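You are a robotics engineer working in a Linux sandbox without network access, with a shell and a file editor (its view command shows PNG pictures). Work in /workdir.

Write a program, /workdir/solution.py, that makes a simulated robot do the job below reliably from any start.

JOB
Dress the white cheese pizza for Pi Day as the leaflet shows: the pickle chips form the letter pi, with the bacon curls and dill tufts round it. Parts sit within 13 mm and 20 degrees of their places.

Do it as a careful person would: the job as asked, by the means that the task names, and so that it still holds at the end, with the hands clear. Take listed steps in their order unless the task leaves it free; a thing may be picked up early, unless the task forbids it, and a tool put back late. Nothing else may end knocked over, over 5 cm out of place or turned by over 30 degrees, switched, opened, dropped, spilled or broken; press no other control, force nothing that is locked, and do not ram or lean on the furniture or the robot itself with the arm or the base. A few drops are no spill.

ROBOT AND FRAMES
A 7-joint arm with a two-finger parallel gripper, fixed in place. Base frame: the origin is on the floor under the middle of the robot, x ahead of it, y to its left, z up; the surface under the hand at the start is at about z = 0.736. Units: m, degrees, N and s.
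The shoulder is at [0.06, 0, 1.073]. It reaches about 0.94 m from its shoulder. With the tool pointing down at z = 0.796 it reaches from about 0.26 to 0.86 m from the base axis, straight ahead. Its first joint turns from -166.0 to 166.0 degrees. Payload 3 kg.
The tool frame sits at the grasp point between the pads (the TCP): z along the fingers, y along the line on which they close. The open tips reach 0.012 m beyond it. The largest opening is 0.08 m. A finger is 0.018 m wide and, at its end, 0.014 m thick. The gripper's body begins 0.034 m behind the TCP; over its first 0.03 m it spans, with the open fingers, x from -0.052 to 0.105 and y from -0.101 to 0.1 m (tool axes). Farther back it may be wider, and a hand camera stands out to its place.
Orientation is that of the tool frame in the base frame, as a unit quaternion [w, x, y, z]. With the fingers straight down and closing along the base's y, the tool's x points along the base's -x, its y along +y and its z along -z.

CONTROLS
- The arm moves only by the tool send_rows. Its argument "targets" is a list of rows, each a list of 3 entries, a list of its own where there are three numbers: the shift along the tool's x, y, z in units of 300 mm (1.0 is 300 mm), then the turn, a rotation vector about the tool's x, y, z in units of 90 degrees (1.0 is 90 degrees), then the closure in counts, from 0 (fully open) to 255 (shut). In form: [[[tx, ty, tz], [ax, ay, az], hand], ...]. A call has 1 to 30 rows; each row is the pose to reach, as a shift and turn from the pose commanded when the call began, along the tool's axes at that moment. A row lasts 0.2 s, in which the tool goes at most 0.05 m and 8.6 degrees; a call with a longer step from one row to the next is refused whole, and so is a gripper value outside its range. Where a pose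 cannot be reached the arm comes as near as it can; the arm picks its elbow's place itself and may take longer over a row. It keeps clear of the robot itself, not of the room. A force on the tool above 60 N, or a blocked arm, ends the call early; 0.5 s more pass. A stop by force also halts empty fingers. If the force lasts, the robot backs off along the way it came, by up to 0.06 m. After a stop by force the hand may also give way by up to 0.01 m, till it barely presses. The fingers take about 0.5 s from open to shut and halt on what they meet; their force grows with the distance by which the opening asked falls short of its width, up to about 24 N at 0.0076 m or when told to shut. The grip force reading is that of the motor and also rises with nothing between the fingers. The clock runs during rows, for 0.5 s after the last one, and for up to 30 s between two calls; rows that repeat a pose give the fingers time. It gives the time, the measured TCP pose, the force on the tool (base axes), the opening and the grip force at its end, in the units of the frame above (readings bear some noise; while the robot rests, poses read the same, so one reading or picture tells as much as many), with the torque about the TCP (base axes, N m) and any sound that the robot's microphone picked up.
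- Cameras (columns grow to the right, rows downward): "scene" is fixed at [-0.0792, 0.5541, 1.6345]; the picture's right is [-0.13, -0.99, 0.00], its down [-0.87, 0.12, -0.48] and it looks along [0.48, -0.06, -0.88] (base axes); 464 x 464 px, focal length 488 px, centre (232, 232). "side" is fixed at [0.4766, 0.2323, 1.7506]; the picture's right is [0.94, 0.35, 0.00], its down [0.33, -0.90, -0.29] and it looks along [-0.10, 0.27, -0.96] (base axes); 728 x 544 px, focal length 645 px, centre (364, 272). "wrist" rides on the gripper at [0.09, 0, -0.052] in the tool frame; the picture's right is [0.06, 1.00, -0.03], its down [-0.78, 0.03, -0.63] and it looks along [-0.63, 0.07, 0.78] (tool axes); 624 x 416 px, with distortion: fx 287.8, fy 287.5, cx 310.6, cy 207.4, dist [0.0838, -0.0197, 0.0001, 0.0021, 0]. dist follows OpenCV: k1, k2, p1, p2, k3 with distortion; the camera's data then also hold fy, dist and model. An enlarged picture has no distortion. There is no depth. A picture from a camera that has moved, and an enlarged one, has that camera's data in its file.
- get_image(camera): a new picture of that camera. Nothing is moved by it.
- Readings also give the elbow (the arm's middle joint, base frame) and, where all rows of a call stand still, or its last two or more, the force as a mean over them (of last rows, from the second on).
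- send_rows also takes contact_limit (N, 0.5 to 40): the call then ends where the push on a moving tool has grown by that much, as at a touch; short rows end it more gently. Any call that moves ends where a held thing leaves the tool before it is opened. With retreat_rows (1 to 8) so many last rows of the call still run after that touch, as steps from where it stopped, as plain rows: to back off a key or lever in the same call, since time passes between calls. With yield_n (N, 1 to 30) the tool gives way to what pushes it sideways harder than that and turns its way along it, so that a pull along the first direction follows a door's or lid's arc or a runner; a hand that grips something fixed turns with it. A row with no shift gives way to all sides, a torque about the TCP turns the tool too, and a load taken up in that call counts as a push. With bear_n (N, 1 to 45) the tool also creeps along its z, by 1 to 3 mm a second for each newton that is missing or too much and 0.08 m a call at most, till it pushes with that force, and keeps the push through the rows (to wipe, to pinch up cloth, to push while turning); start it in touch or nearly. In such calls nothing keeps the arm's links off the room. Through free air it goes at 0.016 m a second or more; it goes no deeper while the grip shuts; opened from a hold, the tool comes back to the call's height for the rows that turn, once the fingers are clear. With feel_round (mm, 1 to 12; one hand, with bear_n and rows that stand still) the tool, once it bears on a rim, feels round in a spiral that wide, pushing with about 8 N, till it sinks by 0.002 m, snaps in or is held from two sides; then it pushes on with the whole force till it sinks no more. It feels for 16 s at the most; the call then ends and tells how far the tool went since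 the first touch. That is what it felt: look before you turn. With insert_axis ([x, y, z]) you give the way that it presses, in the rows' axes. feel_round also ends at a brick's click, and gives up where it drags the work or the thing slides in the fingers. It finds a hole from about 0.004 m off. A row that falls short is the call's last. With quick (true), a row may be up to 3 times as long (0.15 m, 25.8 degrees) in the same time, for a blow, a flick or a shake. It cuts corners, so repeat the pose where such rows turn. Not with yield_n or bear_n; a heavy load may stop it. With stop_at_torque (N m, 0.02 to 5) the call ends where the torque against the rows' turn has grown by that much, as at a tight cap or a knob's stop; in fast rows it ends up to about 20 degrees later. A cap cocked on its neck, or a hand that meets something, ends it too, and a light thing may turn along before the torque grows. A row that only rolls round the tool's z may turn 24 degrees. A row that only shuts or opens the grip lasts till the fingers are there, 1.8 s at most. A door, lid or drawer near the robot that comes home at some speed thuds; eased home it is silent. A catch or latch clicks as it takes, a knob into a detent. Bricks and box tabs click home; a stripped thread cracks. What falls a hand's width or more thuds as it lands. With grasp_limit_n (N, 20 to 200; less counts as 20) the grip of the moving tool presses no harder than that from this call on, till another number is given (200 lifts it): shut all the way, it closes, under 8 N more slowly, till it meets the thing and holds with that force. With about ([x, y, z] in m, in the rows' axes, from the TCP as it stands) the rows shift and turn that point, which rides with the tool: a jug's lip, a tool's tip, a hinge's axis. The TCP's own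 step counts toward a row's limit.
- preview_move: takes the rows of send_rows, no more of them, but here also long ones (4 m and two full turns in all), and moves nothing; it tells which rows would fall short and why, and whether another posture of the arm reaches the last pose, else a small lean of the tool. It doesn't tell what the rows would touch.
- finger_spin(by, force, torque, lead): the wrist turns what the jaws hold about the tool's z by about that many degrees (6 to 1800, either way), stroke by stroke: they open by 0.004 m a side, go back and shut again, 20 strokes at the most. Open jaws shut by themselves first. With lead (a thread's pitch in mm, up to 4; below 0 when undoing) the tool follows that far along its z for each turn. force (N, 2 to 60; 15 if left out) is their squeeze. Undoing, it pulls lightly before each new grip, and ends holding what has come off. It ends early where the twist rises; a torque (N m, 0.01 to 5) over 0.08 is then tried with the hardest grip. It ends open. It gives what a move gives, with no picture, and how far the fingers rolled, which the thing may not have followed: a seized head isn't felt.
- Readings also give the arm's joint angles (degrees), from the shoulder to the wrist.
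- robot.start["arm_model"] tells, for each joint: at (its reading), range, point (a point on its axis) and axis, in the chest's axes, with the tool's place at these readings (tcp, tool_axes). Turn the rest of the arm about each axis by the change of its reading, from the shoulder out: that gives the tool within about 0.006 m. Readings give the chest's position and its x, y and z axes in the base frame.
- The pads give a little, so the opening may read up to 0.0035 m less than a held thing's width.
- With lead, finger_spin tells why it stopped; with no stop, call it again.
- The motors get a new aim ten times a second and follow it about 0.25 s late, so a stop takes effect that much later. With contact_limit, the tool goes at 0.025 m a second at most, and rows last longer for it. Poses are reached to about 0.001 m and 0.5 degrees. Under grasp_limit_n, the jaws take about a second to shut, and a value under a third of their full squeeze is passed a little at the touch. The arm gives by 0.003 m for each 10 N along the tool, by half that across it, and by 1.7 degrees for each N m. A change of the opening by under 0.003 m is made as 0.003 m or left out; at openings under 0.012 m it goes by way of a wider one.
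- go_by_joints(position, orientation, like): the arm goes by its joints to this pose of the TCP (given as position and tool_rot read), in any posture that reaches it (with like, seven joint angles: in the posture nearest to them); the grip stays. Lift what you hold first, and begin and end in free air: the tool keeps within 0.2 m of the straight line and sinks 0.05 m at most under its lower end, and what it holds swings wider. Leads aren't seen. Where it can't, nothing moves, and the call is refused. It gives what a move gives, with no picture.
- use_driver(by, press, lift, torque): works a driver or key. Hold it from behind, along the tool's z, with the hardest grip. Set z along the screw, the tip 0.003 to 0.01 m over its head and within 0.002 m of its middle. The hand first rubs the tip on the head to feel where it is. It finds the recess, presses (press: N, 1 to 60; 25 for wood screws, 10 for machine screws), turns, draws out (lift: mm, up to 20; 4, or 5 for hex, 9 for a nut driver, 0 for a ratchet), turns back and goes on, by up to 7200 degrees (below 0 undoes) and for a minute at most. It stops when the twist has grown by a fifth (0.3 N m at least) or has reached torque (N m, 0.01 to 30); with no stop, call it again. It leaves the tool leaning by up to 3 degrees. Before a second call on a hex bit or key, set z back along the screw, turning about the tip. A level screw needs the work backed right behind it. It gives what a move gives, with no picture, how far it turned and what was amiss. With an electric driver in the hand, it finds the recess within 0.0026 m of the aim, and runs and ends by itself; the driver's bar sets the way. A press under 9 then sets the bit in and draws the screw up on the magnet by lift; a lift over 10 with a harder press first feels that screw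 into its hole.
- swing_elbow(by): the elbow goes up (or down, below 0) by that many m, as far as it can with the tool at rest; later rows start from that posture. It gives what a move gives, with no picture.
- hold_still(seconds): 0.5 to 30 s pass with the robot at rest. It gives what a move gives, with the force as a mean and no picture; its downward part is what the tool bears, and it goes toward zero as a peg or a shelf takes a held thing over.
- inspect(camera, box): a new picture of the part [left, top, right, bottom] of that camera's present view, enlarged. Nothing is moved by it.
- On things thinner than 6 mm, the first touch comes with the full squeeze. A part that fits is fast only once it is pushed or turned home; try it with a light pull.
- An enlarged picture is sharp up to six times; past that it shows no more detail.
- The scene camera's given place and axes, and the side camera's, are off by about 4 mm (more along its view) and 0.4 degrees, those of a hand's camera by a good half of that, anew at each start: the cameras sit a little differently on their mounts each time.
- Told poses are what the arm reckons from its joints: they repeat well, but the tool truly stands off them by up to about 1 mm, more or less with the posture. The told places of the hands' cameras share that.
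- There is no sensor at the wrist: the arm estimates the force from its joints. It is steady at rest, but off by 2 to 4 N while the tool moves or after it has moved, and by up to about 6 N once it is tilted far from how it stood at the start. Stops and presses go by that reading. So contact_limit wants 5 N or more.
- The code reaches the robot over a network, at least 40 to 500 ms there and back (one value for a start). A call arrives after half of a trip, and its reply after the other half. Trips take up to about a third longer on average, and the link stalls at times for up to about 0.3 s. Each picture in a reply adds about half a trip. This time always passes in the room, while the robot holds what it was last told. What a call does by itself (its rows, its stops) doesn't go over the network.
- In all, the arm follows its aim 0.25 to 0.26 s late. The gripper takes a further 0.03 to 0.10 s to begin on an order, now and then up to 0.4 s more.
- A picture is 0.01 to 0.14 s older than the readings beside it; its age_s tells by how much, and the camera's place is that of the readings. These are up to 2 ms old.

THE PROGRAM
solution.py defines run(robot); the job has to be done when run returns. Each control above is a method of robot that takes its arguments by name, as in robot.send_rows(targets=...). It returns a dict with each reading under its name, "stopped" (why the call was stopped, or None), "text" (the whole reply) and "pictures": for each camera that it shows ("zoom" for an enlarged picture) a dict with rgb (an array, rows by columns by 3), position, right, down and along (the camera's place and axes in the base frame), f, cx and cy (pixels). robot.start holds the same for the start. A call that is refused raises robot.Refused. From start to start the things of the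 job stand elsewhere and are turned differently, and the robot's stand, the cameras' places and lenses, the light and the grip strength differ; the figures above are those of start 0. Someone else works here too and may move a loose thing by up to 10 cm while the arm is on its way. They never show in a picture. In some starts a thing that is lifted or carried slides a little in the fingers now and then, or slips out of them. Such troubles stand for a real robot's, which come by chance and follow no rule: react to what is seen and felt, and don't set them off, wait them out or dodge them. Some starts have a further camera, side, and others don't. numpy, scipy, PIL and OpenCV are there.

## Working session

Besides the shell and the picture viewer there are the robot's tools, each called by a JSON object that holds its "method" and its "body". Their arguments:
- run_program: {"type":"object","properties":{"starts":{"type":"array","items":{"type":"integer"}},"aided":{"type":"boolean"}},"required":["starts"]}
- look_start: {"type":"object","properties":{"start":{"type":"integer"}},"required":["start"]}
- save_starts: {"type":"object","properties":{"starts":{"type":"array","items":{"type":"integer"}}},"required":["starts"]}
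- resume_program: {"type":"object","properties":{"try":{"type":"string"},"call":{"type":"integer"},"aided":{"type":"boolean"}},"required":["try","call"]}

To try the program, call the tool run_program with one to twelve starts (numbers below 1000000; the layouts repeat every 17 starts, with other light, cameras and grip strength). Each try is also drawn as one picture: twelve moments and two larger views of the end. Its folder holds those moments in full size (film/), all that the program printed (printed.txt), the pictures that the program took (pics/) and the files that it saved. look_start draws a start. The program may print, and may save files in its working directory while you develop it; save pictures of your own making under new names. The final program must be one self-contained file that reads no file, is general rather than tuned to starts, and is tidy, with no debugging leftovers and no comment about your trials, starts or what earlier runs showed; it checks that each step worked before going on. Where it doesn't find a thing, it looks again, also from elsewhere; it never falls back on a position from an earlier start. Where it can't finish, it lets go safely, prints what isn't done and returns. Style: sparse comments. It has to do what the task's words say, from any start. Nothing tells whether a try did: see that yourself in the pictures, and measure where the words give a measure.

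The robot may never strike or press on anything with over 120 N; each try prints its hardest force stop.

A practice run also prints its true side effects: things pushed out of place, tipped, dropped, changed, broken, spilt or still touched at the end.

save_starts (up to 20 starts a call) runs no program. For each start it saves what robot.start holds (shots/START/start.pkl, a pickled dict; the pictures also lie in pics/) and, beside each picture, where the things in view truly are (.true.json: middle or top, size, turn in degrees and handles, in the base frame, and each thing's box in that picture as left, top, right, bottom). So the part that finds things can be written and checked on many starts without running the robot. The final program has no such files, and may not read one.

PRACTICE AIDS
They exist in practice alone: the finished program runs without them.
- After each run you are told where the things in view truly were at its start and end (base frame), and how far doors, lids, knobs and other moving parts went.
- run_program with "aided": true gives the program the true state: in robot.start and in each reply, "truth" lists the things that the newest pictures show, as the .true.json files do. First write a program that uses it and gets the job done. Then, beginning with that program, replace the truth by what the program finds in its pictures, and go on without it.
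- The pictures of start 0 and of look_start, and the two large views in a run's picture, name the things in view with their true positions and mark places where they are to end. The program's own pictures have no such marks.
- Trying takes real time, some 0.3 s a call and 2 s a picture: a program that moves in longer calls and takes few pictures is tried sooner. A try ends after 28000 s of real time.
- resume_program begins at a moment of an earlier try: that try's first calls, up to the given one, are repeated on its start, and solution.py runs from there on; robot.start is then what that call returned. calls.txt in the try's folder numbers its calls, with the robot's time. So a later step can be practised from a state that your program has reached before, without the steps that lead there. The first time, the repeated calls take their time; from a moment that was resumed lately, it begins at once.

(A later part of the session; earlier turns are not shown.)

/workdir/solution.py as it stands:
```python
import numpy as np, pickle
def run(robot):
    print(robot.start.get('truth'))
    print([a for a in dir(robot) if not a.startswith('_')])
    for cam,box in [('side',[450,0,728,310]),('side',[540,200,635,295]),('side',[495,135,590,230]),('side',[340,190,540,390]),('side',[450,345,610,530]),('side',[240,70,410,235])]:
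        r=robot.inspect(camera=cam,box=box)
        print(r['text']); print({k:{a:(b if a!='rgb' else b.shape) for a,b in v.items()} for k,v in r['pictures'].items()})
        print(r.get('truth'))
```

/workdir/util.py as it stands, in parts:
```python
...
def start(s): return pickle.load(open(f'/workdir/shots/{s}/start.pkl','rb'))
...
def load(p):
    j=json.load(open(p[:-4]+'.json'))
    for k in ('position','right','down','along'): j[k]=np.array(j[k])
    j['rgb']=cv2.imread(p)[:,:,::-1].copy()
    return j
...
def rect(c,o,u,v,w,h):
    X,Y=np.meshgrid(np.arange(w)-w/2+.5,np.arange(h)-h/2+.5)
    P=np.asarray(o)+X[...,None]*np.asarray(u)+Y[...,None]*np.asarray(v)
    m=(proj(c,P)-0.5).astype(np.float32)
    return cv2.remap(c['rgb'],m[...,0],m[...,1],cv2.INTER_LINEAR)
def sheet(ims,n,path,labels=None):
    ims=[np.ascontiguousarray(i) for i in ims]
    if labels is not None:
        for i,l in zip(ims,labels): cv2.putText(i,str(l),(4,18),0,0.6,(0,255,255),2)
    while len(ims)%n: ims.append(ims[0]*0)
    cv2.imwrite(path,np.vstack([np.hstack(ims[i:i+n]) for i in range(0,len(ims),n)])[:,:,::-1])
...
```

View /workdir/v/a.png

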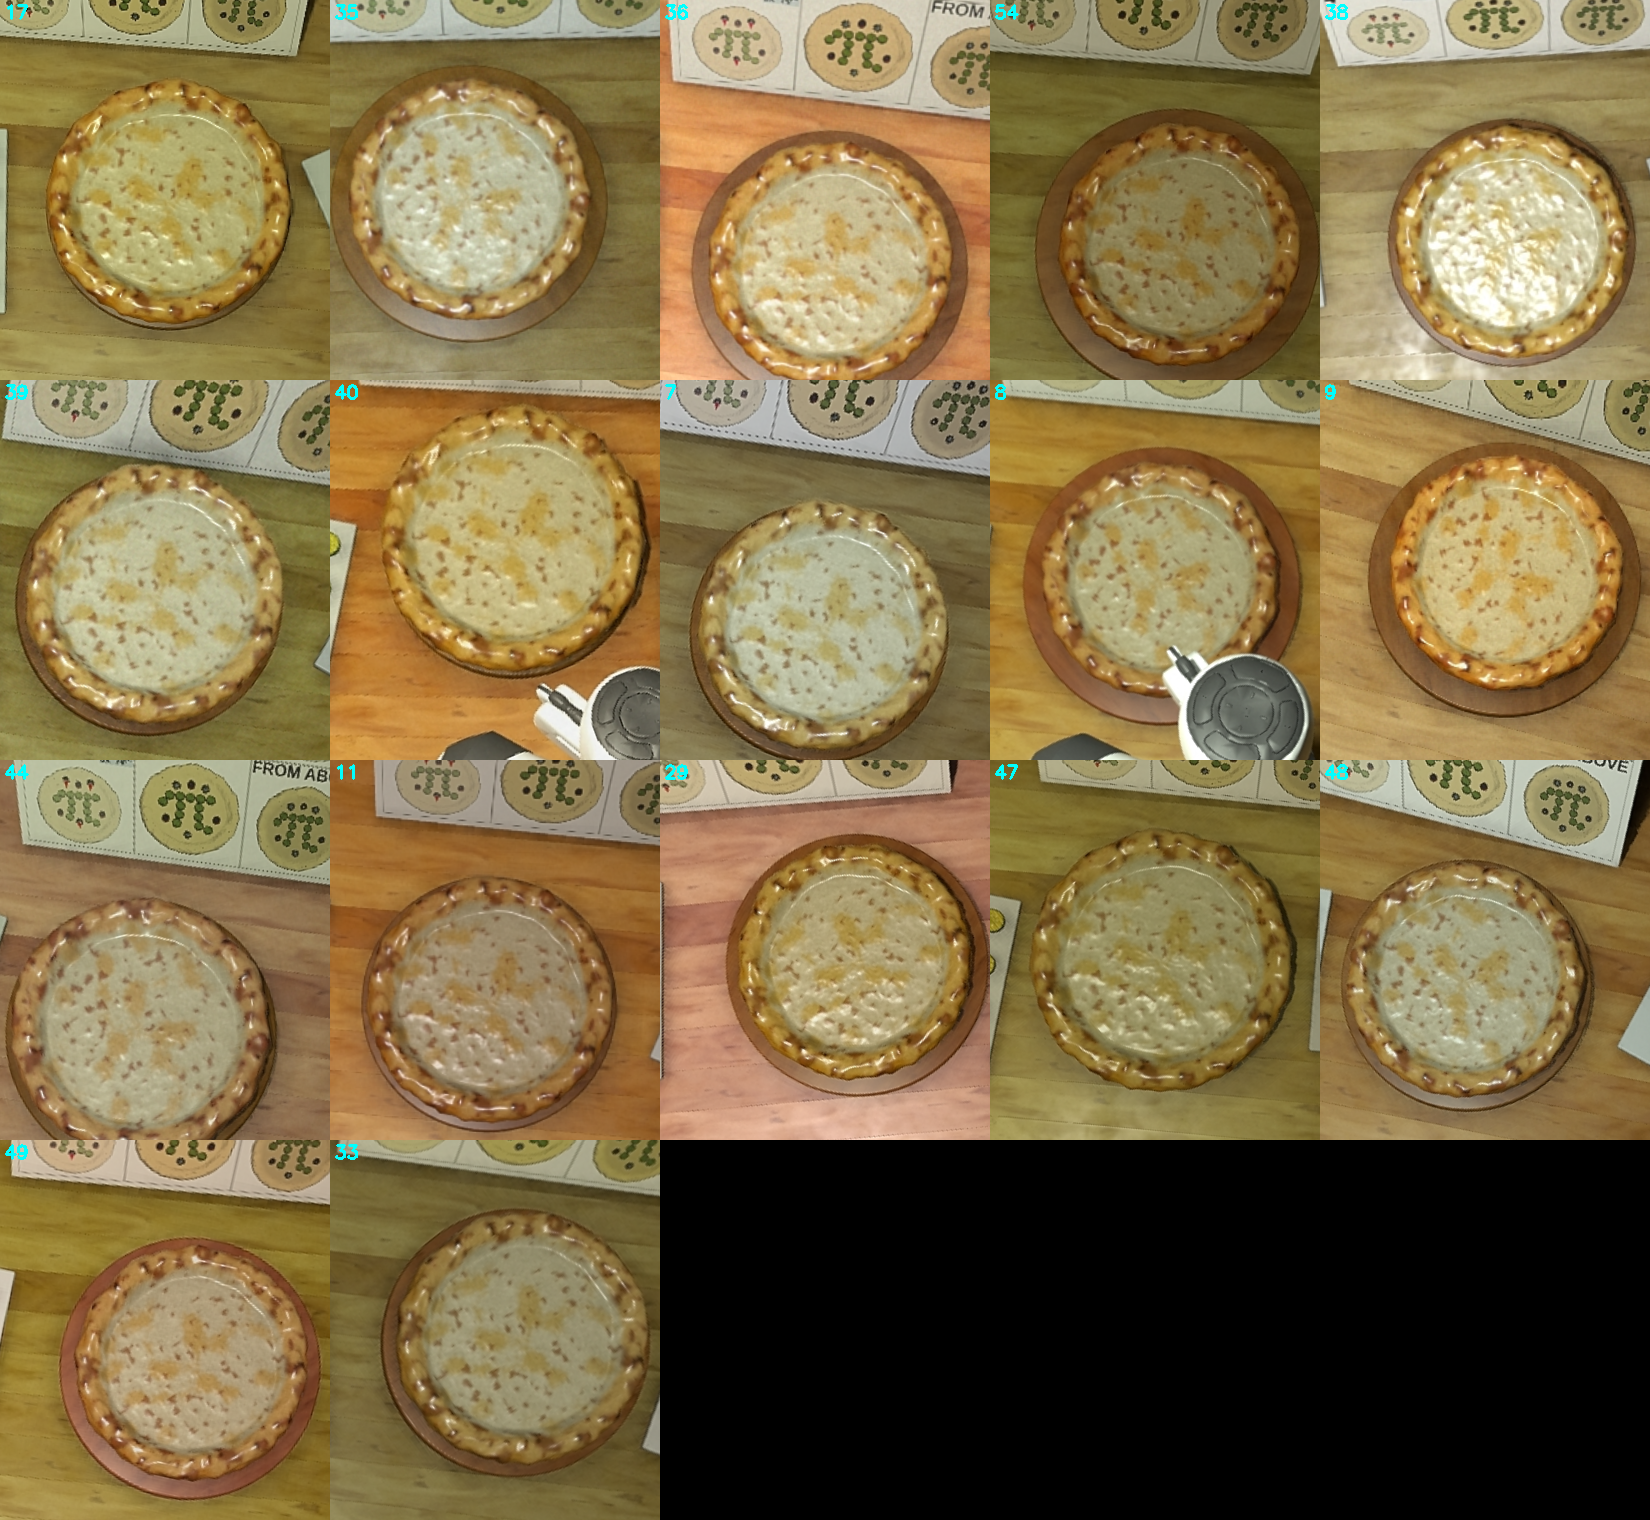

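```bash
cd /workdir; cat > t_coarse.py <<'E'
from util import *
from scipy.signal import fftconvolve
import time
def find(c):
    res=.005;n=400
    im=rect(c,[0,0,.765],[res,0,0],[0,res,0],n,n).astype(np.float32)
    X,Y=np.meshgrid((np.arange(n)-n/2+.5)*res,(np.arange(n)-n/2+.5)*res)
    ok=cv2.erode((im.sum(2)>0).astype(np.uint8),np.ones((7,7)))
    L=np.log(cv2.GaussianBlur(im,(0,0),1.0)+8)
    s=L[...,0]-L[...,2]
    g=(cv2.Sobel(s,-1,1,0)+1j*cv2.Sobel(s,-1,0,1))/8*ok
    g=g/(abs(g)+.02)
    best=None
    for r in np.arange(.098,.135,.005):
        acc=np.zeros((n,n),np.float32)
        for a in np.arange(48)*2*np.pi/48:
            e=np.exp(1j*a)
            d=(g*np.conj(e)).real
            v=np.clip(d-1.5*abs((g*np.conj(e)).imag),0,None)
            acc+=np.roll(v,(-int(round(r/res*e.imag)),-int(round(r/res*e.real))),(0,1))
        best=acc/48 if best is None else np.maximum(best,acc/48)
    i=np.unravel_index(best.argmax(),best.shape)
    sec=best[np.hypot(X-X[i],Y-Y[i])>.08].max()
    return np.array([X[i],Y[i],.765]),best[i],sec
ims=[]
for s in range(57):
    c=start(s)['pictures']['scene']
    p,a,b=find(c)
    print(s,p.round(3),a.round(2),b.round(2),'dist',np.hypot(p[0]-.06,p[1]).round(3),'az',np.degrees(np.arctan2(p[1],p[0]-.06)).round())
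E
time python3 t_coarse.py
```

```text
0 [0.492 0.538 0.765] 0.59 0.38 dist 0.69 az 51.0
1 [0.448 0.532 0.765] 0.53 0.33 dist 0.659 az 54.0
2 [0.498 0.478 0.765] 0.59 0.33 dist 0.648 az 48.0
3 [0.532 0.473 0.765] 0.53 0.35 dist 0.668 az 45.0
4 [0.562 0.408 0.765] 0.6 0.36 dist 0.647 az 39.0
5 [0.498 0.542 0.765] 0.63 0.34 dist 0.697 az 51.0
6 [0.582 0.422 0.765] 0.61 0.34 dist 0.672 az 39.0
7 [0.458 0.498 0.765] 0.53 0.34 dist 0.637 az 51.0
8 [0.478 0.498 0.765] 0.61 0.35 dist 0.649 az 50.0
9 [0.608 0.442 0.765] 0.59 0.34 dist 0.704 az 39.0
10 [0.558 0.413 0.765] 0.51 0.35 dist 0.646 az 40.0
11 [0.448 0.488 0.765] 0.5 0.35 dist 0.623 az 52.0
12 [0.488 0.508 0.765] 0.55 0.34 dist 0.664 az 50.0
13 [0.542 0.428 0.765] 0.49 0.32 dist 0.645 az 42.0
14 [0.488 0.518 0.765] 0.6 0.34 dist 0.671 az 50.0
15 [0.548 0.458 0.765] 0.53 0.32 dist 0.669 az 43.0
16 [0.508 0.518 0.765] 0.6 0.31 dist 0.684 az 49.0
17 [0.488 0.528 0.765] 0.52 0.35 dist 0.679 az 51.0
18 [0.473 0.508 0.765] 0.59 0.36 dist 0.654 az 51.0
19 [0.508 0.482 0.765] 0.57 0.37 dist 0.658 az 47.0
20 [0.528 0.458 0.765] 0.54 0.31 dist 0.654 az 44.0
21 [0.548 0.413 0.765] 0.59 0.36 dist 0.639 az 40.0
22 [0.503 0.528 0.765] 0.52 0.3 dist 0.689 az 50.0
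23 [0.578 0.438 0.765] 0.56 0.34 dist 0.678 az 40.0
24 [0.452 0.498 0.765] 0.51 0.29 dist 0.634 az 52.0
25 [0.468 0.492 0.765] 0.6 0.36 dist 0.639 az 50.0
26 [0.602 0.438 0.765] 0.59 0.37 dist 0.697 az 39.0
27 [0.562 0.418 0.765] 0.58 0.36 dist 0.653 az 40.0
28 [0.458 0.492 0.765] 0.62 0.34 dist 0.633 az 51.0
29 [0.498 0.503 0.765] 0.57 0.3 dist 0.666 az 49.0
30 [0.542 0.428 0.765] 0.54 0.36 dist 0.645 az 42.0
31 [0.498 0.528 0.765] 0.54 0.37 dist 0.685 az 50.0
32 [0.538 0.468 0.765] 0.56 0.35 dist 0.668 az 44.0
33 [0.508 0.508 0.765] 0.59 0.33 dist 0.677 az 49.0
34 [0.503 0.542 0.765] 0.54 0.36 dist 0.7 az 51.0
35 [0.488 0.498 0.765] 0.63 0.37 dist 0.656 az 49.0
36 [0.492 0.478 0.765] 0.64 0.37 dist 0.644 az 48.0
37 [0.548 0.452 0.765] 0.61 0.35 dist 0.665 az 43.0
38 [0.568 0.428 0.765] 0.59 0.35 dist 0.664 az 40.0
39 [0.503 0.532 0.765] 0.53 0.33 dist 0.692 az 50.0
40 [0.572 0.438 0.765] 0.56 0.36 dist 0.674 az 40.0
41 [0.452 0.498 0.765] 0.48 0.34 dist 0.634 az 52.0
42 [0.452 0.508 0.765] 0.46 0.31 dist 0.642 az 52.0
43 [0.592 0.438 0.765] 0.55 0.36 dist 0.689 az 39.0
44 [0.558 0.408 0.765] 0.56 0.34 dist 0.643 az 39.0
45 [0.473 0.492 0.765] 0.58 0.34 dist 0.642 az 50.0
46 [0.488 0.512 0.765] 0.59 0.34 dist 0.667 az 50.0
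47 [0.542 0.428 0.765] 0.57 0.42 dist 0.645 az 42.0
48 [0.492 0.518 0.765] 0.61 0.36 dist 0.674 az 50.0
49 [0.548 0.452 0.765] 0.55 0.36 dist 0.665 az 43.0
50 [0.508 0.508 0.765] 0.64 0.35 dist 0.677 az 49.0
51 [0.498 0.538 0.765] 0.55 0.33 dist 0.693 az 51.0
52 [0.442 0.538 0.765] 0.58 0.37 dist 0.66 az 55.0
53 [0.488 0.482 0.765] 0.6 0.38 dist 0.645 az 48.0
54 [0.528 0.458 0.765] 0.53 0.34 dist 0.654 az 44.0
55 [0.562 0.413 0.765] 0.53 0.37 dist 0.65 az 39.0
56 [0.492 0.542 0.765] 0.56 0.32 dist 0.694 az 51.0
real	0m14.504s
user	0m13.961s
sys	0m0.670s
```

```bash
cd /workdir; cat > base_x.py <<'E'
import numpy as np, cv2, pickle, time
from scipy.spatial.transform import Rotation as Rot
UP=np.array([0,0,1.]); SH=np.array([.06,0,1.073])
def unit(v): return v/np.linalg.norm(v)
def head(a): return np.array([np.cos(np.radians(a)),np.sin(np.radians(a)),0])
def azim(p): return np.degrees(np.arctan2(p[1]-SH[1],p[0]-SH[0]))
def orient(yaw,tilt=0):
    return Rot.from_euler('ZY',[yaw,180-tilt],degrees=True).as_matrix()
def proj(c,P):
    d=np.asarray(P,float)-c['position']
    z=d@c['along']; x=d@c['right']/z; y=d@c['down']/z
    return np.stack([x*c['f']+c['cx'],y*c.get('fy',c['f'])+c['cy']],-1)
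def rect(c,o,u,v,w,h):
    X,Y=np.meshgrid(np.arange(w)-w/2+.5,np.arange(h)-h/2+.5)
    P=np.asarray(o)+X[...,None]*np.asarray(u)+Y[...,None]*np.asarray(v)
    m=(proj(c,P)-0.5).astype(np.float32)
    return cv2.remap(c['rgb'],m[...,0],m[...,1],cv2.INTER_LINEAR)
def find(c):
    res=.005;n=400
    im=rect(c,[0,0,.765],[res,0,0],[0,res,0],n,n).astype(np.float32)
    X,Y=np.meshgrid((np.arange(n)-n/2+.5)*res,(np.arange(n)-n/2+.5)*res)
    ok=cv2.erode((im.sum(2)>0).astype(np.uint8),np.ones((7,7)))
    L=np.log(cv2.GaussianBlur(im,(0,0),1.0)+8)
    s=L[...,0]-L[...,2]
    g=(cv2.Sobel(s,-1,1,0)+1j*cv2.Sobel(s,-1,0,1))/8*ok
    g=g/(abs(g)+.02)
    best=None
    for r in np.arange(.098,.135,.005):
        acc=np.zeros((n,n),np.float32)
        for a in np.arange(48)*2*np.pi/48:
            e=np.exp(1j*a)
            d=(g*np.conj(e)).real
            v=np.clip(d-1.5*abs((g*np.conj(e)).imag),0,None)
            acc+=np.roll(v,(-int(round(r/res*e.imag)),-int(round(r/res*e.real))),(0,1))
        best=acc/48 if best is None else np.maximum(best,acc/48)
    i=np.unravel_index(best.argmax(),best.shape)
    return np.array([X[i],Y[i],.765])
def rotm(r):
    w,x,y,z=r['tool_rot']; return Rot.from_quat([x,y,z,w]).as_matrix()
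class Arm:
    def __init__(s,robot):
        s.r=robot; s.last=robot.start; s.p=np.array(robot.start['position']); s.R=rotm(robot.start); s.hand=0; s.log=[]
        c=robot.start['pictures']['wrist']; s.cam=s.R.T@(c['position']-s.p); s.c0=c
        s.camR=s.R.T@np.stack([c['right'],c['down'],c['along']],1)
        s.yaw=0;s.tilt=0
    def go(s,p,yaw,tilt=0,hand=None,step=.04,hold=0,**kw):
        if hand is not None: s.hand=hand
        p=np.array(p,float)
        n=int(max(1,np.ceil(np.linalg.norm(p-s.p)/step),np.ceil(np.hypot(yaw-s.yaw,tilt-s.tilt)/8)))
        path=[(s.p+(p-s.p)*t,orient(s.yaw+(yaw-s.yaw)*t,s.tilt+(tilt-s.tilt)*t)) for t in list(np.arange(1,n+1)/n)+[1]*hold]
        for i in range(0,len(path),30):
            rows=[[(s.R.T@(q-s.p)/.3).tolist(),(Rot.from_matrix(s.R.T@R).as_rotvec(degrees=True)/90).tolist(),s.hand] for q,R in path[i:i+30]]
            t0=time.time()
            s.last=s.r.send_rows(targets=rows,**kw)
            s.p,s.R=path[i:i+30][-1]
        s.yaw,s.tilt=yaw,tilt
        r=s.last
        print('go',p.round(4),round(yaw),round(tilt),'err',((np.array(r['position'])-p)*1000).round(1),Rot.from_matrix(s.R.T@rotm(r)).as_rotvec(degrees=True).round(2),r['joint angles'],r['stopped'],r['contact_force'],r['width'],r['grip_force'],list(r['pictures']),r['clock'])
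        return r
    def look(s,target,eye,yaw=None):
        d=target-eye
        if yaw is None: yaw=np.degrees(np.arctan2(d[1],d[0]))
        tilt=np.degrees(np.arctan2(d@head(yaw),-d[2]))-27
        s.go(eye-orient(yaw,tilt)@s.cam,yaw,tilt,hold=2)
    def now(s):
        R=rotm(s.last);A=R@s.camR
        return dict(s.c0,position=np.array(s.last['position'])+R@s.cam,right=A[:,0],down=A[:,1],along=A[:,2])
    def shot(s,name,target=None,half=None):
        if target is None: r=s.r.get_image(camera='wrist'); c=r['pictures']['wrist']
        else:
            c=s.now();u,v=proj(c,target);h=half*c['f']/((target-c['position'])@c['along'])
            r=s.r.inspect(camera='wrist',box=[int(max(0,u-h)),int(max(0,v-h)),int(min(624,u+h)),int(min(416,v+h))]);c=r['pictures']['zoom']
        s.log.append((name,c,{k:v for k,v in s.last.items() if k!='pictures'},r.get('truth')))
        return r
    def save(s): pickle.dump(s.log,open('log.pkl','wb'))
E
cat base_x.py > solution.py; cat >> solution.py <<'E'
def run(robot):
    a=Arm(robot); P=find(robot.start['pictures']['scene']); az=azim(P); e=head(az)
    a.look(P,P-.27*e+.47*UP); print(a.last['text']); r=a.shot('over'); print(r['text'])
    L=P+.25*e+.085*UP
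    a.look(L,P-.13*e+.30*UP); a.shot('leaf'); a.shot('leafz',L,.16)
    F=P+.215*e+.03*UP+.13*head(az-90)
    a.look(F,F-.28*e+.2*UP); a.shot('leaf2'); a.shot('plan',F,.1)
    a.look(P,P+.37*UP,az+90); a.shot('top'); a.shot('topz',P,.16)
    for k in range(4): a.shot('tile',P+.105*head(az+45+90*k),.082)
    t=robot.start['truth']
    for n in 'pb':
        B=np.mean([x['centre'] for x in t if x['name'][0]==n],0)
        a.look(B,B-.16*head(azim(B))+.27*UP); a.shot('board'+n); a.shot('boardz'+n,B,.12)
    a.save()
E
```

```text
(no output)
```

{"method": "run_program", "body": {"starts": [0,1,10], "aided": true}}

```text
start 0: the program ran to its end; ended at 25 s after 21 calls; force stops 0; side effects: none; picture: runs/006_start0/film.png
truly, at the start (base frame, m): pickle chip middle [0.251, 0.586, 0.749], turned -31.0 degrees; pickle chip middle [0.205, 0.617, 0.749], turned -79.0 degrees; pickle chip middle [0.162, 0.648, 0.749], turned 161.0 degrees; pickle chip middle [0.123, 0.68, 0.749], turned -132.0 degrees; pickle chip middle [0.283, 0.631, 0.749], turned 107.0 degrees; pickle chip middle [0.24, 0.66, 0.749], turned -39.0 degrees; pickle chip middle [0.196, 0.691, 0.749], turned -17.0 degrees; pickle chip middle [0.153, 0.726, 0.749], turned 167.0 degrees; pickle chip middle [0.315, 0.674, 0.749], turned -135.0 degrees; pickle chip middle [0.273, 0.705, 0.749], turned 150.0 degrees; pickle chip middle [0.228, 0.734, 0.749], turned -35.0 degrees; pickle chip middle [0.185, 0.767, 0.749], turned -100.0 degrees; pickle chip middle [0.347, 0.715, 0.749], turned -163.0 degrees; bacon curl middle [0.656, 0.318, 0.751], turned -23.0 degrees; bacon curl middle [0.644, 0.358, 0.751], turned 22.0 degrees; bacon curl middle [0.692, 0.418, 0.751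], turned 179.0 degrees
truly, at the end (base frame, m): pickle chip middle [0.251, 0.586, 0.749], turned -31.0 degrees; pickle chip middle [0.205, 0.617, 0.749], turned -79.0 degrees; pickle chip middle [0.162, 0.648, 0.749], turned 161.0 degrees; pickle chip middle [0.123, 0.68, 0.749], turned -132.0 degrees; pickle chip middle [0.283, 0.631, 0.749], turned 107.0 degrees; pickle chip middle [0.24, 0.66, 0.749], turned -39.0 degrees; pickle chip middle [0.196, 0.691, 0.749], turned -17.0 degrees; pickle chip middle [0.153, 0.726, 0.749], turned 167.0 degrees; pickle chip middle [0.315, 0.674, 0.749], turned -135.0 degrees; pickle chip middle [0.273, 0.705, 0.749], turned 150.0 degrees; pickle chip middle [0.228, 0.734, 0.749], turned -35.0 degrees; pickle chip middle [0.185, 0.767, 0.749], turned -100.0 degrees; pickle chip middle [0.347, 0.715, 0.749], turned -163.0 degrees; bacon curl middle [0.656, 0.318, 0.751], turned -23.0 degrees; bacon curl middle [0.644, 0.358, 0.751], turned 22.0 degrees; bacon curl middle [0.692, 0.418, 0.751], turned 179.0 degrees
go [0.3803 0.3989 1.1882] 51 3 err [-0.5 -0.1 -0.1] [ 0.1   0.   -0.06] [35.8, -11.4, 14.2, 114.4, 2.8, 73.8, -2.1] None [0.1, 0.5, -1.3] 0.0801 0.1 [] 2.9
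clock: 2.9
position: [0.3798, 0.3988, 1.1881]
tool_rot: [0.023, -0.432, 0.901, 0.01]
contact_force: [0.1, 0.5, -1.3]
mean force: [-0.17, 0.48, -0.34]
torque: [0.03, 0.05, -0.15]
width: 0.0801
grip_force: 0.1
joint angles: [35.8, -11.4, 14.2, 114.4, 2.8, 73.8, -2.1]
elbow: [0.0609, 0.0261, 1.3991]
joints allow a turn about the tool's z of: [120.0, -210.0]
chest position: [-0.0001, 0.0, 1.073]
chest axes: [[1.0, 0.0, 0.0], [0.0, 1.0, 0.0], [0.0, 0.0, 1.0]]
taken
go [0.475  0.5165 1.0715] 51 33 err [-0.3  0.1  0. ] [-0.1   0.21 -0.16] [36.0, 8.2, 15.2, 121.2, -5.3, 17.6, 3.7] None [-0.3, -0.6, -1.0] 0.0801 0.1 [] 5.6
go [0.6171 0.4858 0.9906] 51 27 err [-0.2  0.1 -0.4] [-0.04 -0.27  0.06] [27.6, 28.1, 14.4, 102.5, -2.3, 23.1, -10.5] None [0.5, 1.3, -0.3] 0.0801 0.2 [] 8.6
go [0.4484 0.5723 1.0488] 141 -27 err [ 0.1 -0.2  0.2] [-0.33 -0.14 -0.09] [45.9, 32.4, 22.9, 79.0, -38.4, 81.5, -65.3] None [0.6, 1.8, -0.8] 0.0801 0.1 [] 13.5
go [0.2111 0.6139 0.9735] 76 4 err [-0.2 -0.   0.1] [-0.17  0.16  0.2 ] [51.3, 20.5, 26.8, 109.4, -11.8, 49.2, 7.8] None [-0.7, 0.5, -0.9] 0.0801 0.1 [] 19.1
go [0.6058 0.3301 0.9755] 31 4 err [ 0.  -0.1 -0.2] [ 0.15  0.12 -0.1 ] [23.9, 19.4, 7.8, 108.1, -3.5, 49.2, 2.2] None [0.7, 0.7, 0.7] 0.0801 0.0 [] 23.8

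start 1: the program ran to its end; ended at 22 s after 21 calls; force stops 0; side effects: none; picture: runs/006_start1/film.png
truly, at the start (base frame, m): pickle chip middle [0.249, 0.598, 0.759], turned -31.0 degrees; pickle chip middle [0.204, 0.628, 0.759], turned -78.0 degrees; pickle chip middle [0.161, 0.659, 0.759], turned 161.0 degrees; pickle chip middle [0.122, 0.691, 0.759], turned -132.0 degrees; pickle chip middle [0.281, 0.643, 0.759], turned 107.0 degrees; pickle chip middle [0.238, 0.671, 0.759], turned -39.0 degrees; pickle chip middle [0.194, 0.702, 0.759], turned -16.0 degrees; pickle chip middle [0.152, 0.737, 0.759], turned 167.0 degrees; pickle chip middle [0.313, 0.685, 0.759], turned -135.0 degrees; pickle chip middle [0.271, 0.716, 0.759], turned 150.0 degrees; pickle chip middle [0.226, 0.745, 0.759], turned -35.0 degrees; pickle chip middle [0.183, 0.778, 0.759], turned -99.0 degrees; pickle chip middle [0.344, 0.726, 0.759], turned -163.0 degrees; bacon curl middle [0.595, 0.25, 0.762], turned -27.0 degrees; bacon curl middle [0.635, 0.25, 0.762], turned -61.0 degrees; bacon curl middle [0.705, 0.317, 0.762], turned 167.0 degrees
truly, at the end (base frame, m): pickle chip middle [0.249, 0.598, 0.759], turned -31.0 degrees; pickle chip middle [0.204, 0.628, 0.759], turned -78.0 degrees; pickle chip middle [0.161, 0.659, 0.759], turned 161.0 degrees; pickle chip middle [0.122, 0.691, 0.759], turned -132.0 degrees; pickle chip middle [0.281, 0.643, 0.759], turned 107.0 degrees; pickle chip middle [0.238, 0.671, 0.759], turned -39.0 degrees; pickle chip middle [0.194, 0.702, 0.759], turned -16.0 degrees; pickle chip middle [0.152, 0.737, 0.759], turned 167.0 degrees; pickle chip middle [0.313, 0.685, 0.759], turned -135.0 degrees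; pickle chip middle [0.271, 0.716, 0.759], turned 150.0 degrees; pickle chip middle [0.226, 0.745, 0.759], turned -35.0 degrees; pickle chip middle [0.183, 0.778, 0.759], turned -99.0 degrees; pickle chip middle [0.344, 0.726, 0.759], turned -163.0 degrees; bacon curl middle [0.595, 0.25, 0.762], turned -27.0 degrees; bacon curl middle [0.635, 0.25, 0.762], turned -61.0 degrees; bacon curl middle [0.705, 0.317, 0.762], turned 167.0 degrees
go [0.347  0.3868 1.1884] 54 3 err [-0.   0.4 -0.3] [-0.03 -0.1   0.06] [65.7, -16.5, -10.7, 119.6, -3.2, 73.8, 2.2] None [0.7, -0.5, 0.8] 0.08 0.0 [] 2.7
clock: 2.7
position: [0.347, 0.3872, 1.1881]
tool_rot: [0.023, -0.453, 0.891, 0.012]
contact_force: [0.7, -0.5, 0.8]
mean force: [0.35, -0.29, 1.37]
torque: [-0.07, 0.09, 0.0]
width: 0.08
grip_force: 0.0
joint angles: [65.7, -16.5, -10.7, 119.6, -3.2, 73.8, 2.2]
elbow: [0.069, -0.0169, 1.3991]
joints allow a turn about the tool's z of: [120.0, -220.0]
chest position: [-0.0001, 0.0001, 1.073]
chest axes: [[1.0, 0.0, 0.0], [0.0, 1.0, 0.0], [0.0, 0.0, 1.0]]
taken
go [0.4357 0.5087 1.0723] 54 33 err [ 0.6 -0.3 -0.4] [0.1  0.14 0.21] [64.6, 3.3, -11.0, 127.4, 2.0, 16.0, -1.7] None [-0.4, -1.1, -1.2] 0.08 0.0 [] 5.1
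go [0.5792 0.4849 0.9913] 54 27 err [-0.1 -0.2 -0.3] [ 0.15 -0.    0.21] [52.8, 23.2, -10.0, 108.7, 21.7, 22.5, -27.5] None [0.9, -1.0, -1.1] 0.08 0.0 [] 7.8
go [0.4037 0.5699 1.0483] 144 -27 err [ 0.   0.5 -0.7] [-0.02  0.13 -0.11] [68.9, 25.3, -3.6, 88.2, -26.0, 74.1, -69.6] None [1.5, -2.4, 1.3] 0.08 0.1 [] 12.3
go [0.2149 0.6251 0.9837] 76 4 err [ 0.1  0.2 -0.3] [-0.35  0.02  0.07] [76.0, 19.7, 0.0, 106.2, 0.4, 50.6, -0.7] None [1.1, -1.5, 0.7] 0.08 0.0 [] 17.2
go [0.5868 0.2403 0.9867] 25 4 err [ 0.2 -0.3  0.1] [ 0.01 -0.1   0.  ] [50.4, 10.0, -26.5, 121.1, 6.2, 46.2, -4.8] None [1.3, -0.8, 0.2] 0.08 0.0 [] 21.7

start 10: the program ran to its end; ended at 30 s after 21 calls; force stops 0; side effects: none; picture: runs/006_start10/film.png
truly, at the start (base frame, m): pickle chip middle [0.339, 0.561, 0.754], turned -55.0 degrees; pickle chip middle [0.309, 0.608, 0.754], turned -103.0 degrees; pickle chip middle [0.282, 0.655, 0.754], turned 137.0 degrees; pickle chip middle [0.259, 0.702, 0.754], turned -156.0 degrees; pickle chip middle [0.387, 0.589, 0.754], turned 83.0 degrees; pickle chip middle [0.359, 0.634, 0.754], turned -63.0 degrees; pickle chip middle [0.331, 0.682, 0.754], turned -41.0 degrees; pickle chip middle [0.306, 0.732, 0.754], turned 143.0 degrees; pickle chip middle [0.436, 0.616, 0.754], turned -159.0 degrees; pickle chip middle [0.409, 0.662, 0.754], turned 126.0 degrees; pickle chip middle [0.379, 0.709, 0.754], turned -59.0 degrees; pickle chip middle [0.353, 0.757, 0.754], turned -124.0 degrees; pickle chip middle [0.482, 0.641, 0.754], turned 173.0 degrees; bacon curl middle [0.757, 0.202, 0.757], turned -110.0 degrees; bacon curl middle [0.8, 0.239, 0.757], turned -158.0 degrees; bacon curl middle [0.851, 0.315, 0.757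], turned -118.0 degrees
truly, at the end (base frame, m): pickle chip middle [0.339, 0.561, 0.754], turned -55.0 degrees; pickle chip middle [0.309, 0.608, 0.754], turned -103.0 degrees; pickle chip middle [0.282, 0.655, 0.754], turned 137.0 degrees; pickle chip middle [0.259, 0.702, 0.754], turned -156.0 degrees; pickle chip middle [0.387, 0.589, 0.754], turned 83.0 degrees; pickle chip middle [0.359, 0.634, 0.754], turned -63.0 degrees; pickle chip middle [0.331, 0.682, 0.754], turned -41.0 degrees; pickle chip middle [0.306, 0.732, 0.754], turned 143.0 degrees; pickle chip middle [0.436, 0.616, 0.754], turned -159.0 degrees; pickle chip middle [0.409, 0.662, 0.754], turned 126.0 degrees; pickle chip middle [0.379, 0.709, 0.754], turned -59.0 degrees; pickle chip middle [0.353, 0.757, 0.754], turned -124.0 degrees; pickle chip middle [0.482, 0.641, 0.754], turned 173.0 degrees; bacon curl middle [0.757, 0.202, 0.757], turned -110.0 degrees; bacon curl middle [0.8, 0.239, 0.757], turned -158.0 degrees; bacon curl middle [0.851, 0.315, 0.757], turned -118.0 degrees
go [0.4136 0.3022 1.1883] 40 3 err [ 0.1 -0.1  0.5] [ 0.07 -0.02  0.04] [23.5, -19.9, 14.6, 122.3, 5.2, 74.2, -3.4] None [-1.5, -0.4, -0.8] 0.0801 0.0 [] 3.0
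clock: 3.0
position: [0.4137, 0.3021, 1.1888]
tool_rot: [0.024, -0.339, 0.941, 0.008]
contact_force: [-1.5, -0.4, -0.8]
mean force: [-1.72, -0.52, -0.75]
torque: [0.16, -0.15, -0.01]
width: 0.0801
grip_force: 0.0
joint angles: [23.5, -19.9, 14.6, 122.3, 5.2, 74.2, -3.4]
elbow: [0.0221, 0.0062, 1.3969]
joints allow a turn about the tool's z of: [130.0, -210.0]
chest position: [0.0001, -0.0002, 1.073]
chest axes: [[1.0, 0.0, 0.0], [0.0, 1.0, 0.0], [0.0, 0.0, 1.0]]
taken
go [0.5301 0.3988 1.0701] 40 33 err [0.1 0.3 0.5] [ 0.15  0.1  -0.16] [22.3, 0.8, 17.9, 130.7, -2.4, 15.1, 2.5] None [0.3, -0.5, -2.0] 0.0801 0.1 [] 6.2
go [0.6631 0.3402 0.9895] 40 27 err [ 0.4 -0.1  0.2] [-0.04  0.01  0.08] [14.9, 20.9, 14.9, 113.6, 1.0, 19.3, -13.0] None [-0.9, -0.8, -2.0] 0.0801 0.1 [] 9.9
go [0.5178 0.4494 1.0503] 130 -27 err [ 0.2 -0.2  0.7] [0.05 0.06 0.07] [30.0, 22.4, 25.7, 94.1, -36.8, 76.5, -62.7] None [-2.5, -0.6, -1.0] 0.0801 0.0 [] 15.4
go [0.3209 0.596  0.9785] 66 4 err [0.5 0.7 0.7] [0.08 0.15 0.18] [41.7, 23.6, 27.4, 104.3, -13.6, 51.8, 9.4] None [-1.7, -0.7, 0.1] 0.0801 0.1 [] 22.6
go [0.7336 0.2359 0.9815] 19 4 err [ 0.5 -0.3 -0.3] [-0.21  0.01  0.09] [13.2, 32.2, 7.5, 87.1, -4.5, 57.3, 3.1] None [-0.9, -0.7, -0.8] 0.0801 0.0 [] 28.2
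```

```bash
cd /workdir; ls runs/006_start0; python3 -c "
from util import *
for s in (0,10):
    L=pickle.load(open(f'runs/006_start{s}/log.pkl','rb'))
    sheet([l[1]['rgb'] for l in L],3,f'v/a{s}.png',[l[0] for l in L])
"
```

```text
calls.txt
film
film.png
log.pkl
pics
printed.txt
solution.pyTraceback (most recent call last):
  File "<string>", line 5, in <module>
    sheet([l[1]['rgb'] for l in L],3,f'v/a{s}.png',[l[0] for l in L])
    ~~~~~^^^^^^^^^^^^^^^^^^^^^^^^^^^^^^^^^^^^^^^^^^^^^^^^^^^^^^^^^^^^
  File "/workdir/util.py", line 30, in sheet
    cv2.imwrite(path,np.vstack([np.hstack(ims[i:i+n]) for i in range(0,len(ims),n)])[:,:,::-1])
                                ~~~~~~~~~^^^^^^^^^^^^
    return _nx.concatenate(arrs, 1, dtype=dtype, casting=casting)
           ~~~~~~~~~~~~~~~^^^^^^^^^^^^^^^^^^^^^^^^^^^^^^^^^^^^^^^
ValueError: all the input array dimensions except for the concatenation axis must match exactly, but along dimension 0, the array at index 0 has size 416 and the array at index 2 has size 414
```

View /workdir/v/a0.png

```text
The path /workdir/v/a0.png does not exist. Please provide a valid path.
```

```bash
cd /workdir; python3 - <<'E'
s=open('util.py').read()
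s=s.replace("    ims=[np.ascontiguousarray(i) for i in ims]\n","    H=max(i.shape[0] for i in ims);W=max(i.shape[1] for i in ims)\n    ims=[np.ascontiguousarray(np.pad(np.clip(i if i.ndim==3 else np.dstack([i]*3),0,255).astype(np.uint8),((0,H-i.shape[0]),(0,W-i.shape[1]),(0,0)))) for i in ims]\n")
open('util.py','w').write(s)
E
python3 -c "
from util import *
for s in (0,10):
    L=pickle.load(open(f'runs/006_start{s}/log.pkl','rb'))
    sheet([l[1]['rgb'] for l in L],3,f'v/a{s}.png',[l[0] for l in L])
    for l in L: print(l[0],l[1]['rgb'].shape,l[1]['f'],l[1]['cx'],l[1]['cy'])
"
```

```text
over (416, 624, 3) 287.8 310.6 207.4
leaf (416, 624, 3) 287.8 310.6 207.4
leafz (414, 624, 3) 562.1 347.6 321.0
leaf2 (416, 624, 3) 287.8 310.6 207.4
plan (414, 624, 3) 707.7 355.8 355.8
top (416, 624, 3) 287.8 310.6 207.4
topz (414, 624, 3) 477.7 342.8 305.2
tile (414, 624, 3) 940.9 563.6 222.7
tile (414, 624, 3) 963.5 195.1 214.7
tile (414, 624, 3) 920.5 175.8 585.2
tile (414, 624, 3) 895.1 557.8 594.8
boardp (416, 624, 3) 287.8 310.6 207.4
boardzp (414, 624, 3) 540.0 345.2 317.2
boardb (416, 624, 3) 287.8 310.6 207.4
boardzb (414, 624, 3) 540.0 343.3 317.2
over (416, 624, 3) 276.6 310.3 220.5
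leaf (416, 624, 3) 276.6 310.3 220.5
leafz (414, 624, 3) 565.7 292.0 319.0
leaf2 (416, 624, 3) 276.6 310.3 220.5
plan (414, 624, 3) 711.6 285.2 350.8
top (416, 624, 3) 276.6 310.3 220.5
topz (414, 624, 3) 481.5 294.4 300.4
tile (414, 624, 3) 975.3 443.2 194.7
tile (414, 624, 3) 950.3 73.8 227.1
tile (414, 624, 3) 911.6 103.8 598.7
tile (414, 624, 3) 928.4 485.8 563.6
boardp (416, 624, 3) 276.6 310.3 220.5
boardzp (414, 624, 3) 542.6 291.9 315.0
boardb (416, 624, 3) 276.6 310.3 220.5
boardzb (414, 624, 3) 540.0 293.0 313.6
```

View /workdir/v/a0.png

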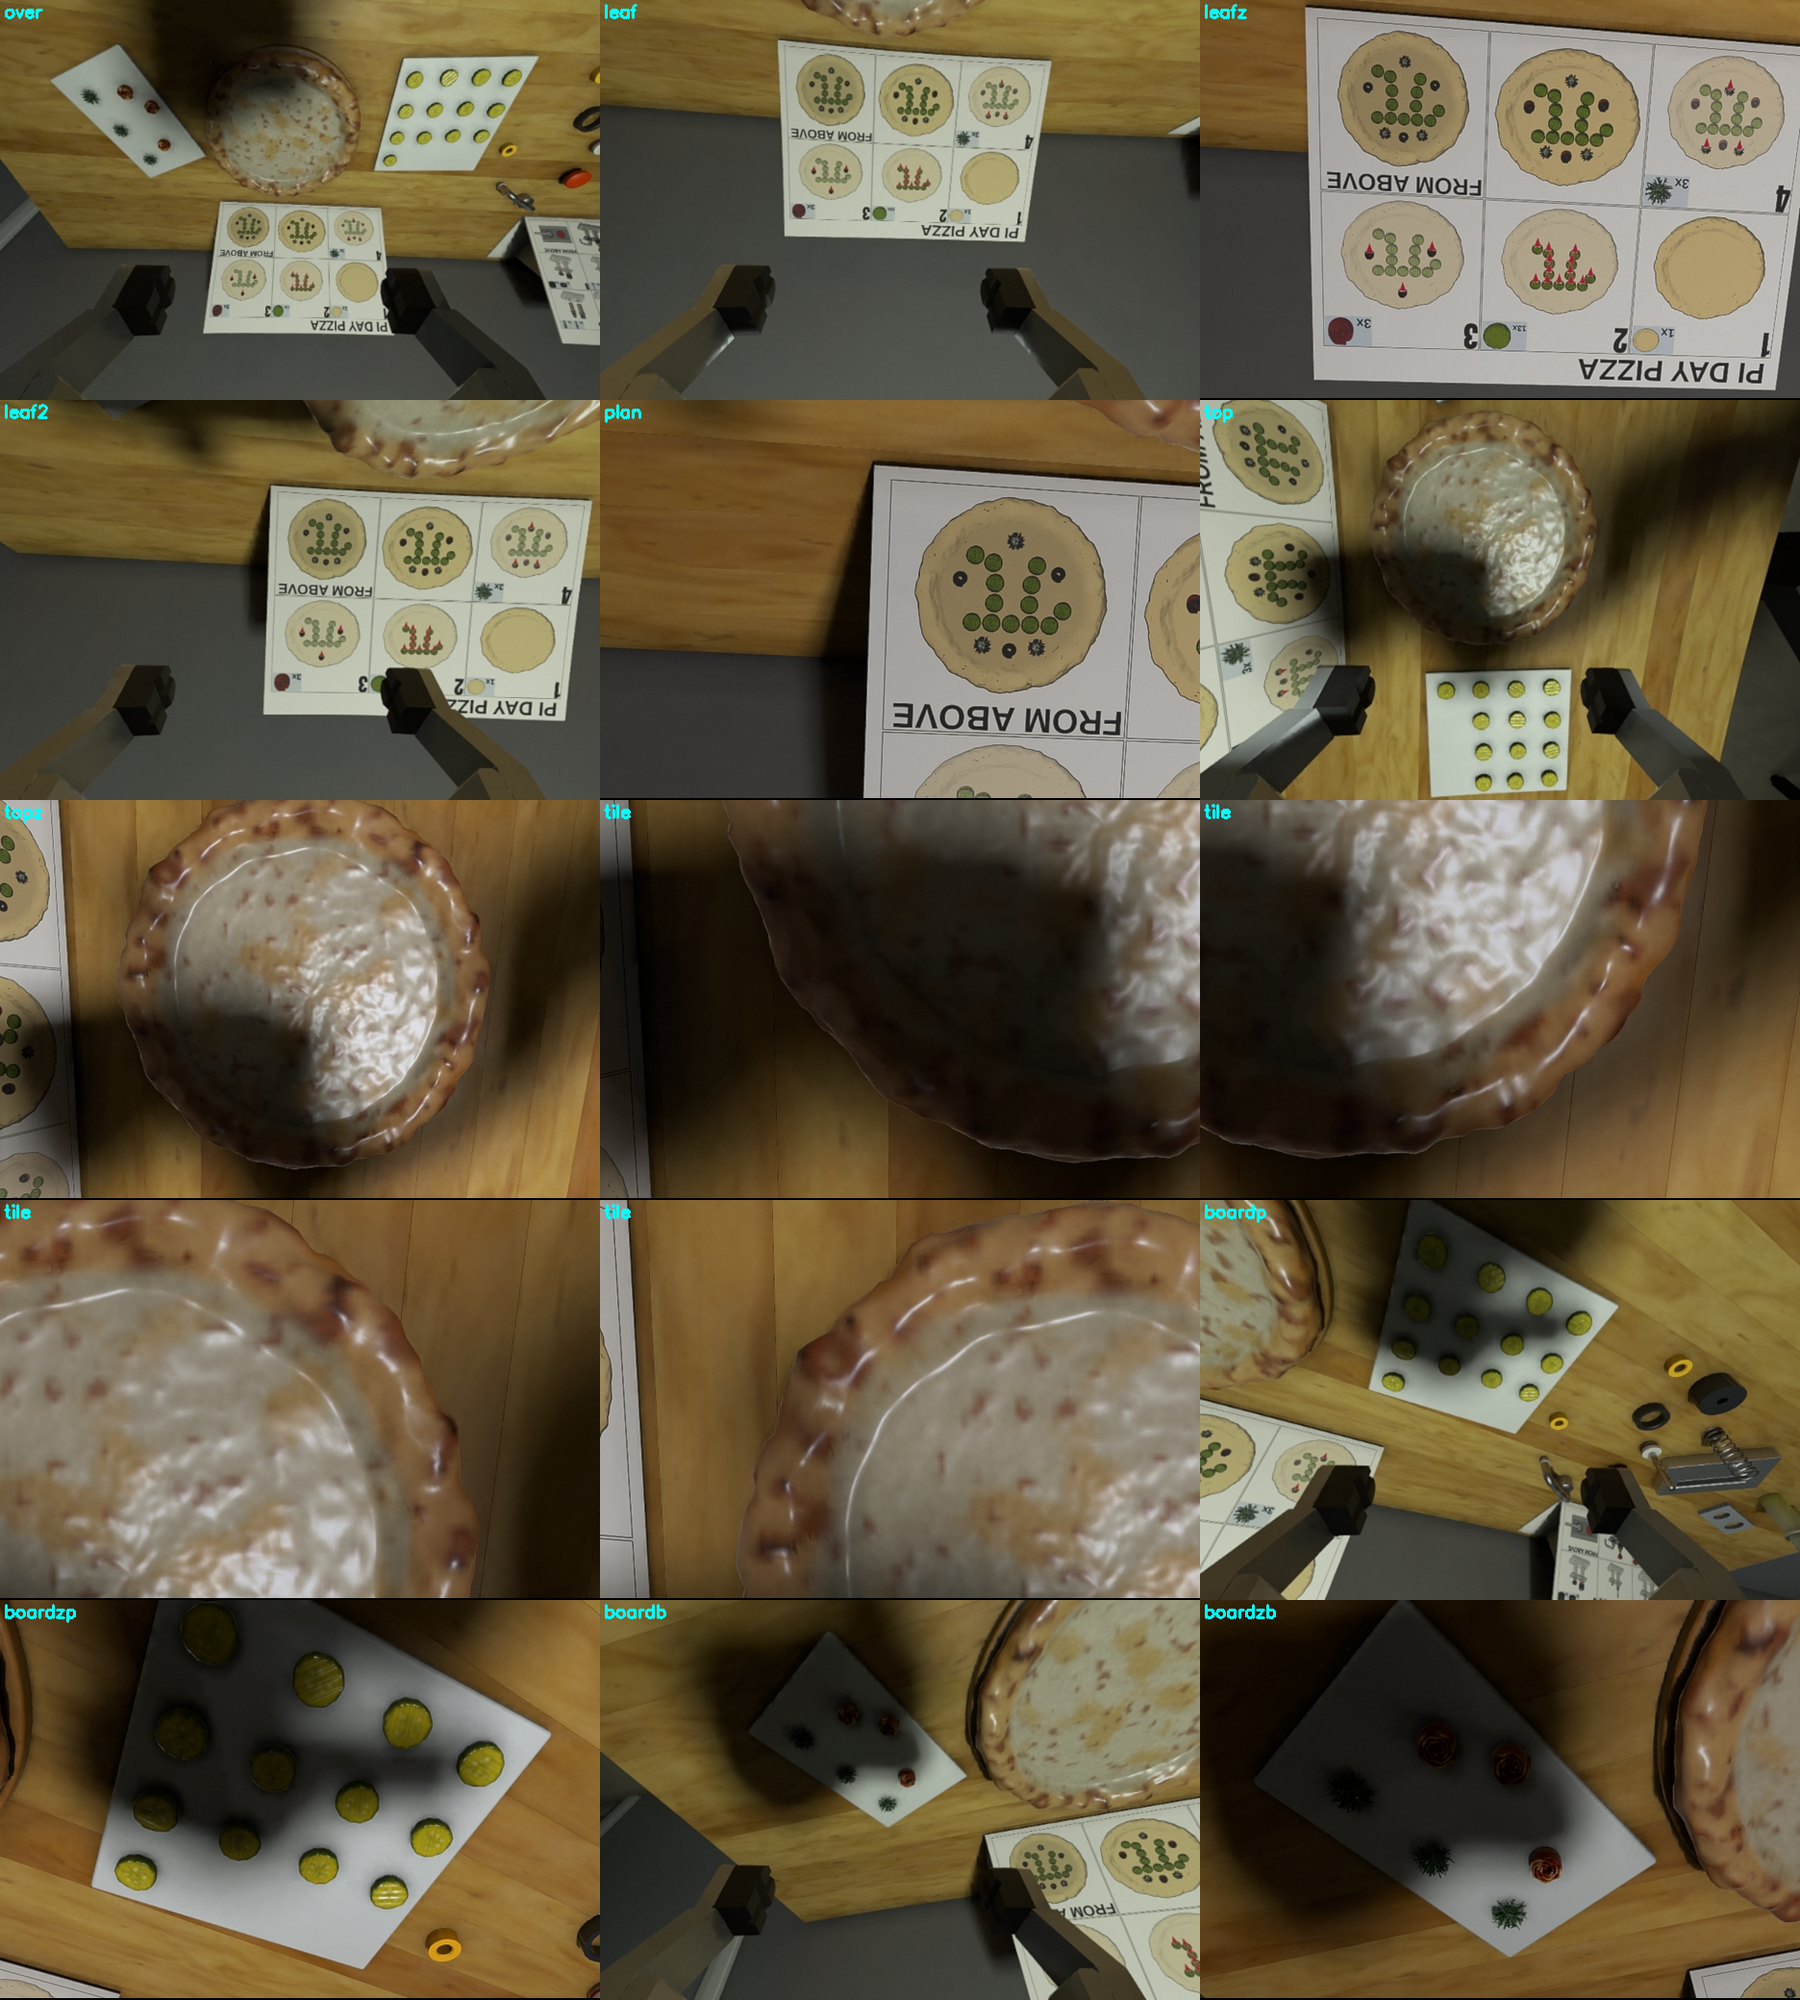

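```bash
cd /workdir; cat base_x.py > solution.py; cat >> solution.py <<'E'
def run(robot):
    import builtins
    a=Arm(robot); P=find(robot.start['pictures']['scene']); az=azim(P); e=head(az)
    def fixed(cam,name,T,half):
        c=robot.start['pictures'][cam];u,v=proj(c,T);h=half*c['f']/((T-c['position'])@c['along']);H,W=c['rgb'].shape[:2]
        r=robot.inspect(camera=cam,box=[int(max(0,u-h)),int(max(0,v-h)),int(min(W,u+h)),int(min(H,v+h))])
        a.log.append((name,r['pictures']['zoom'],None,r.get('truth')))
    t=robot.start['truth']
    a.look(P,P-.36*e+.5*UP); a.shot('over',P,5); a.shot('overz',P,.17)
    fixed('scene','scene',P,5);fixed('scene','scenez',P,.17)
    if 'side' in robot.start['pictures']: fixed('side','sidez',P,.17)
    for n in 'pb':
        B=np.mean([x['centre'] for x in t if x['name'][0]==n],0)
        a.shot('far'+n,B,.12);fixed('scene','scene'+n,B,.14)
    L=P+.25*e+.085*UP
    a.look(L,P-.13*e+.30*UP); a.shot('leafz',L,.2)
    F=P+.215*e+.04*UP+.1*head(az-90)
    a.shot('plan',F,.09)
    a.look(P,P+.52*UP-.03*e,az+90); a.shot('topz',P,.175)
    for k in range(4): a.shot('tile',P+.105*head(az+45+90*k),.1)
    for i in (5,13):
        B=np.array(t[i]['centre'])
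        a.go(B+.2*UP-.05*head(azim(B)),azim(B),0,hand=120)
        a.go(B+.05*UP,azim(B),0,hold=2); a.shot('hover',B,5); a.shot('hoverz',B,.05)
    a.go(B+.2*UP-.05*head(azim(B)),azim(B),0)
    a.save()
E
sed -i "s/^        print('go'/        if np.linalg.norm(np.array(r['position'])-p)>.002 or r['stopped']: print('go'/" solution.py
```

```text
(no output)
```

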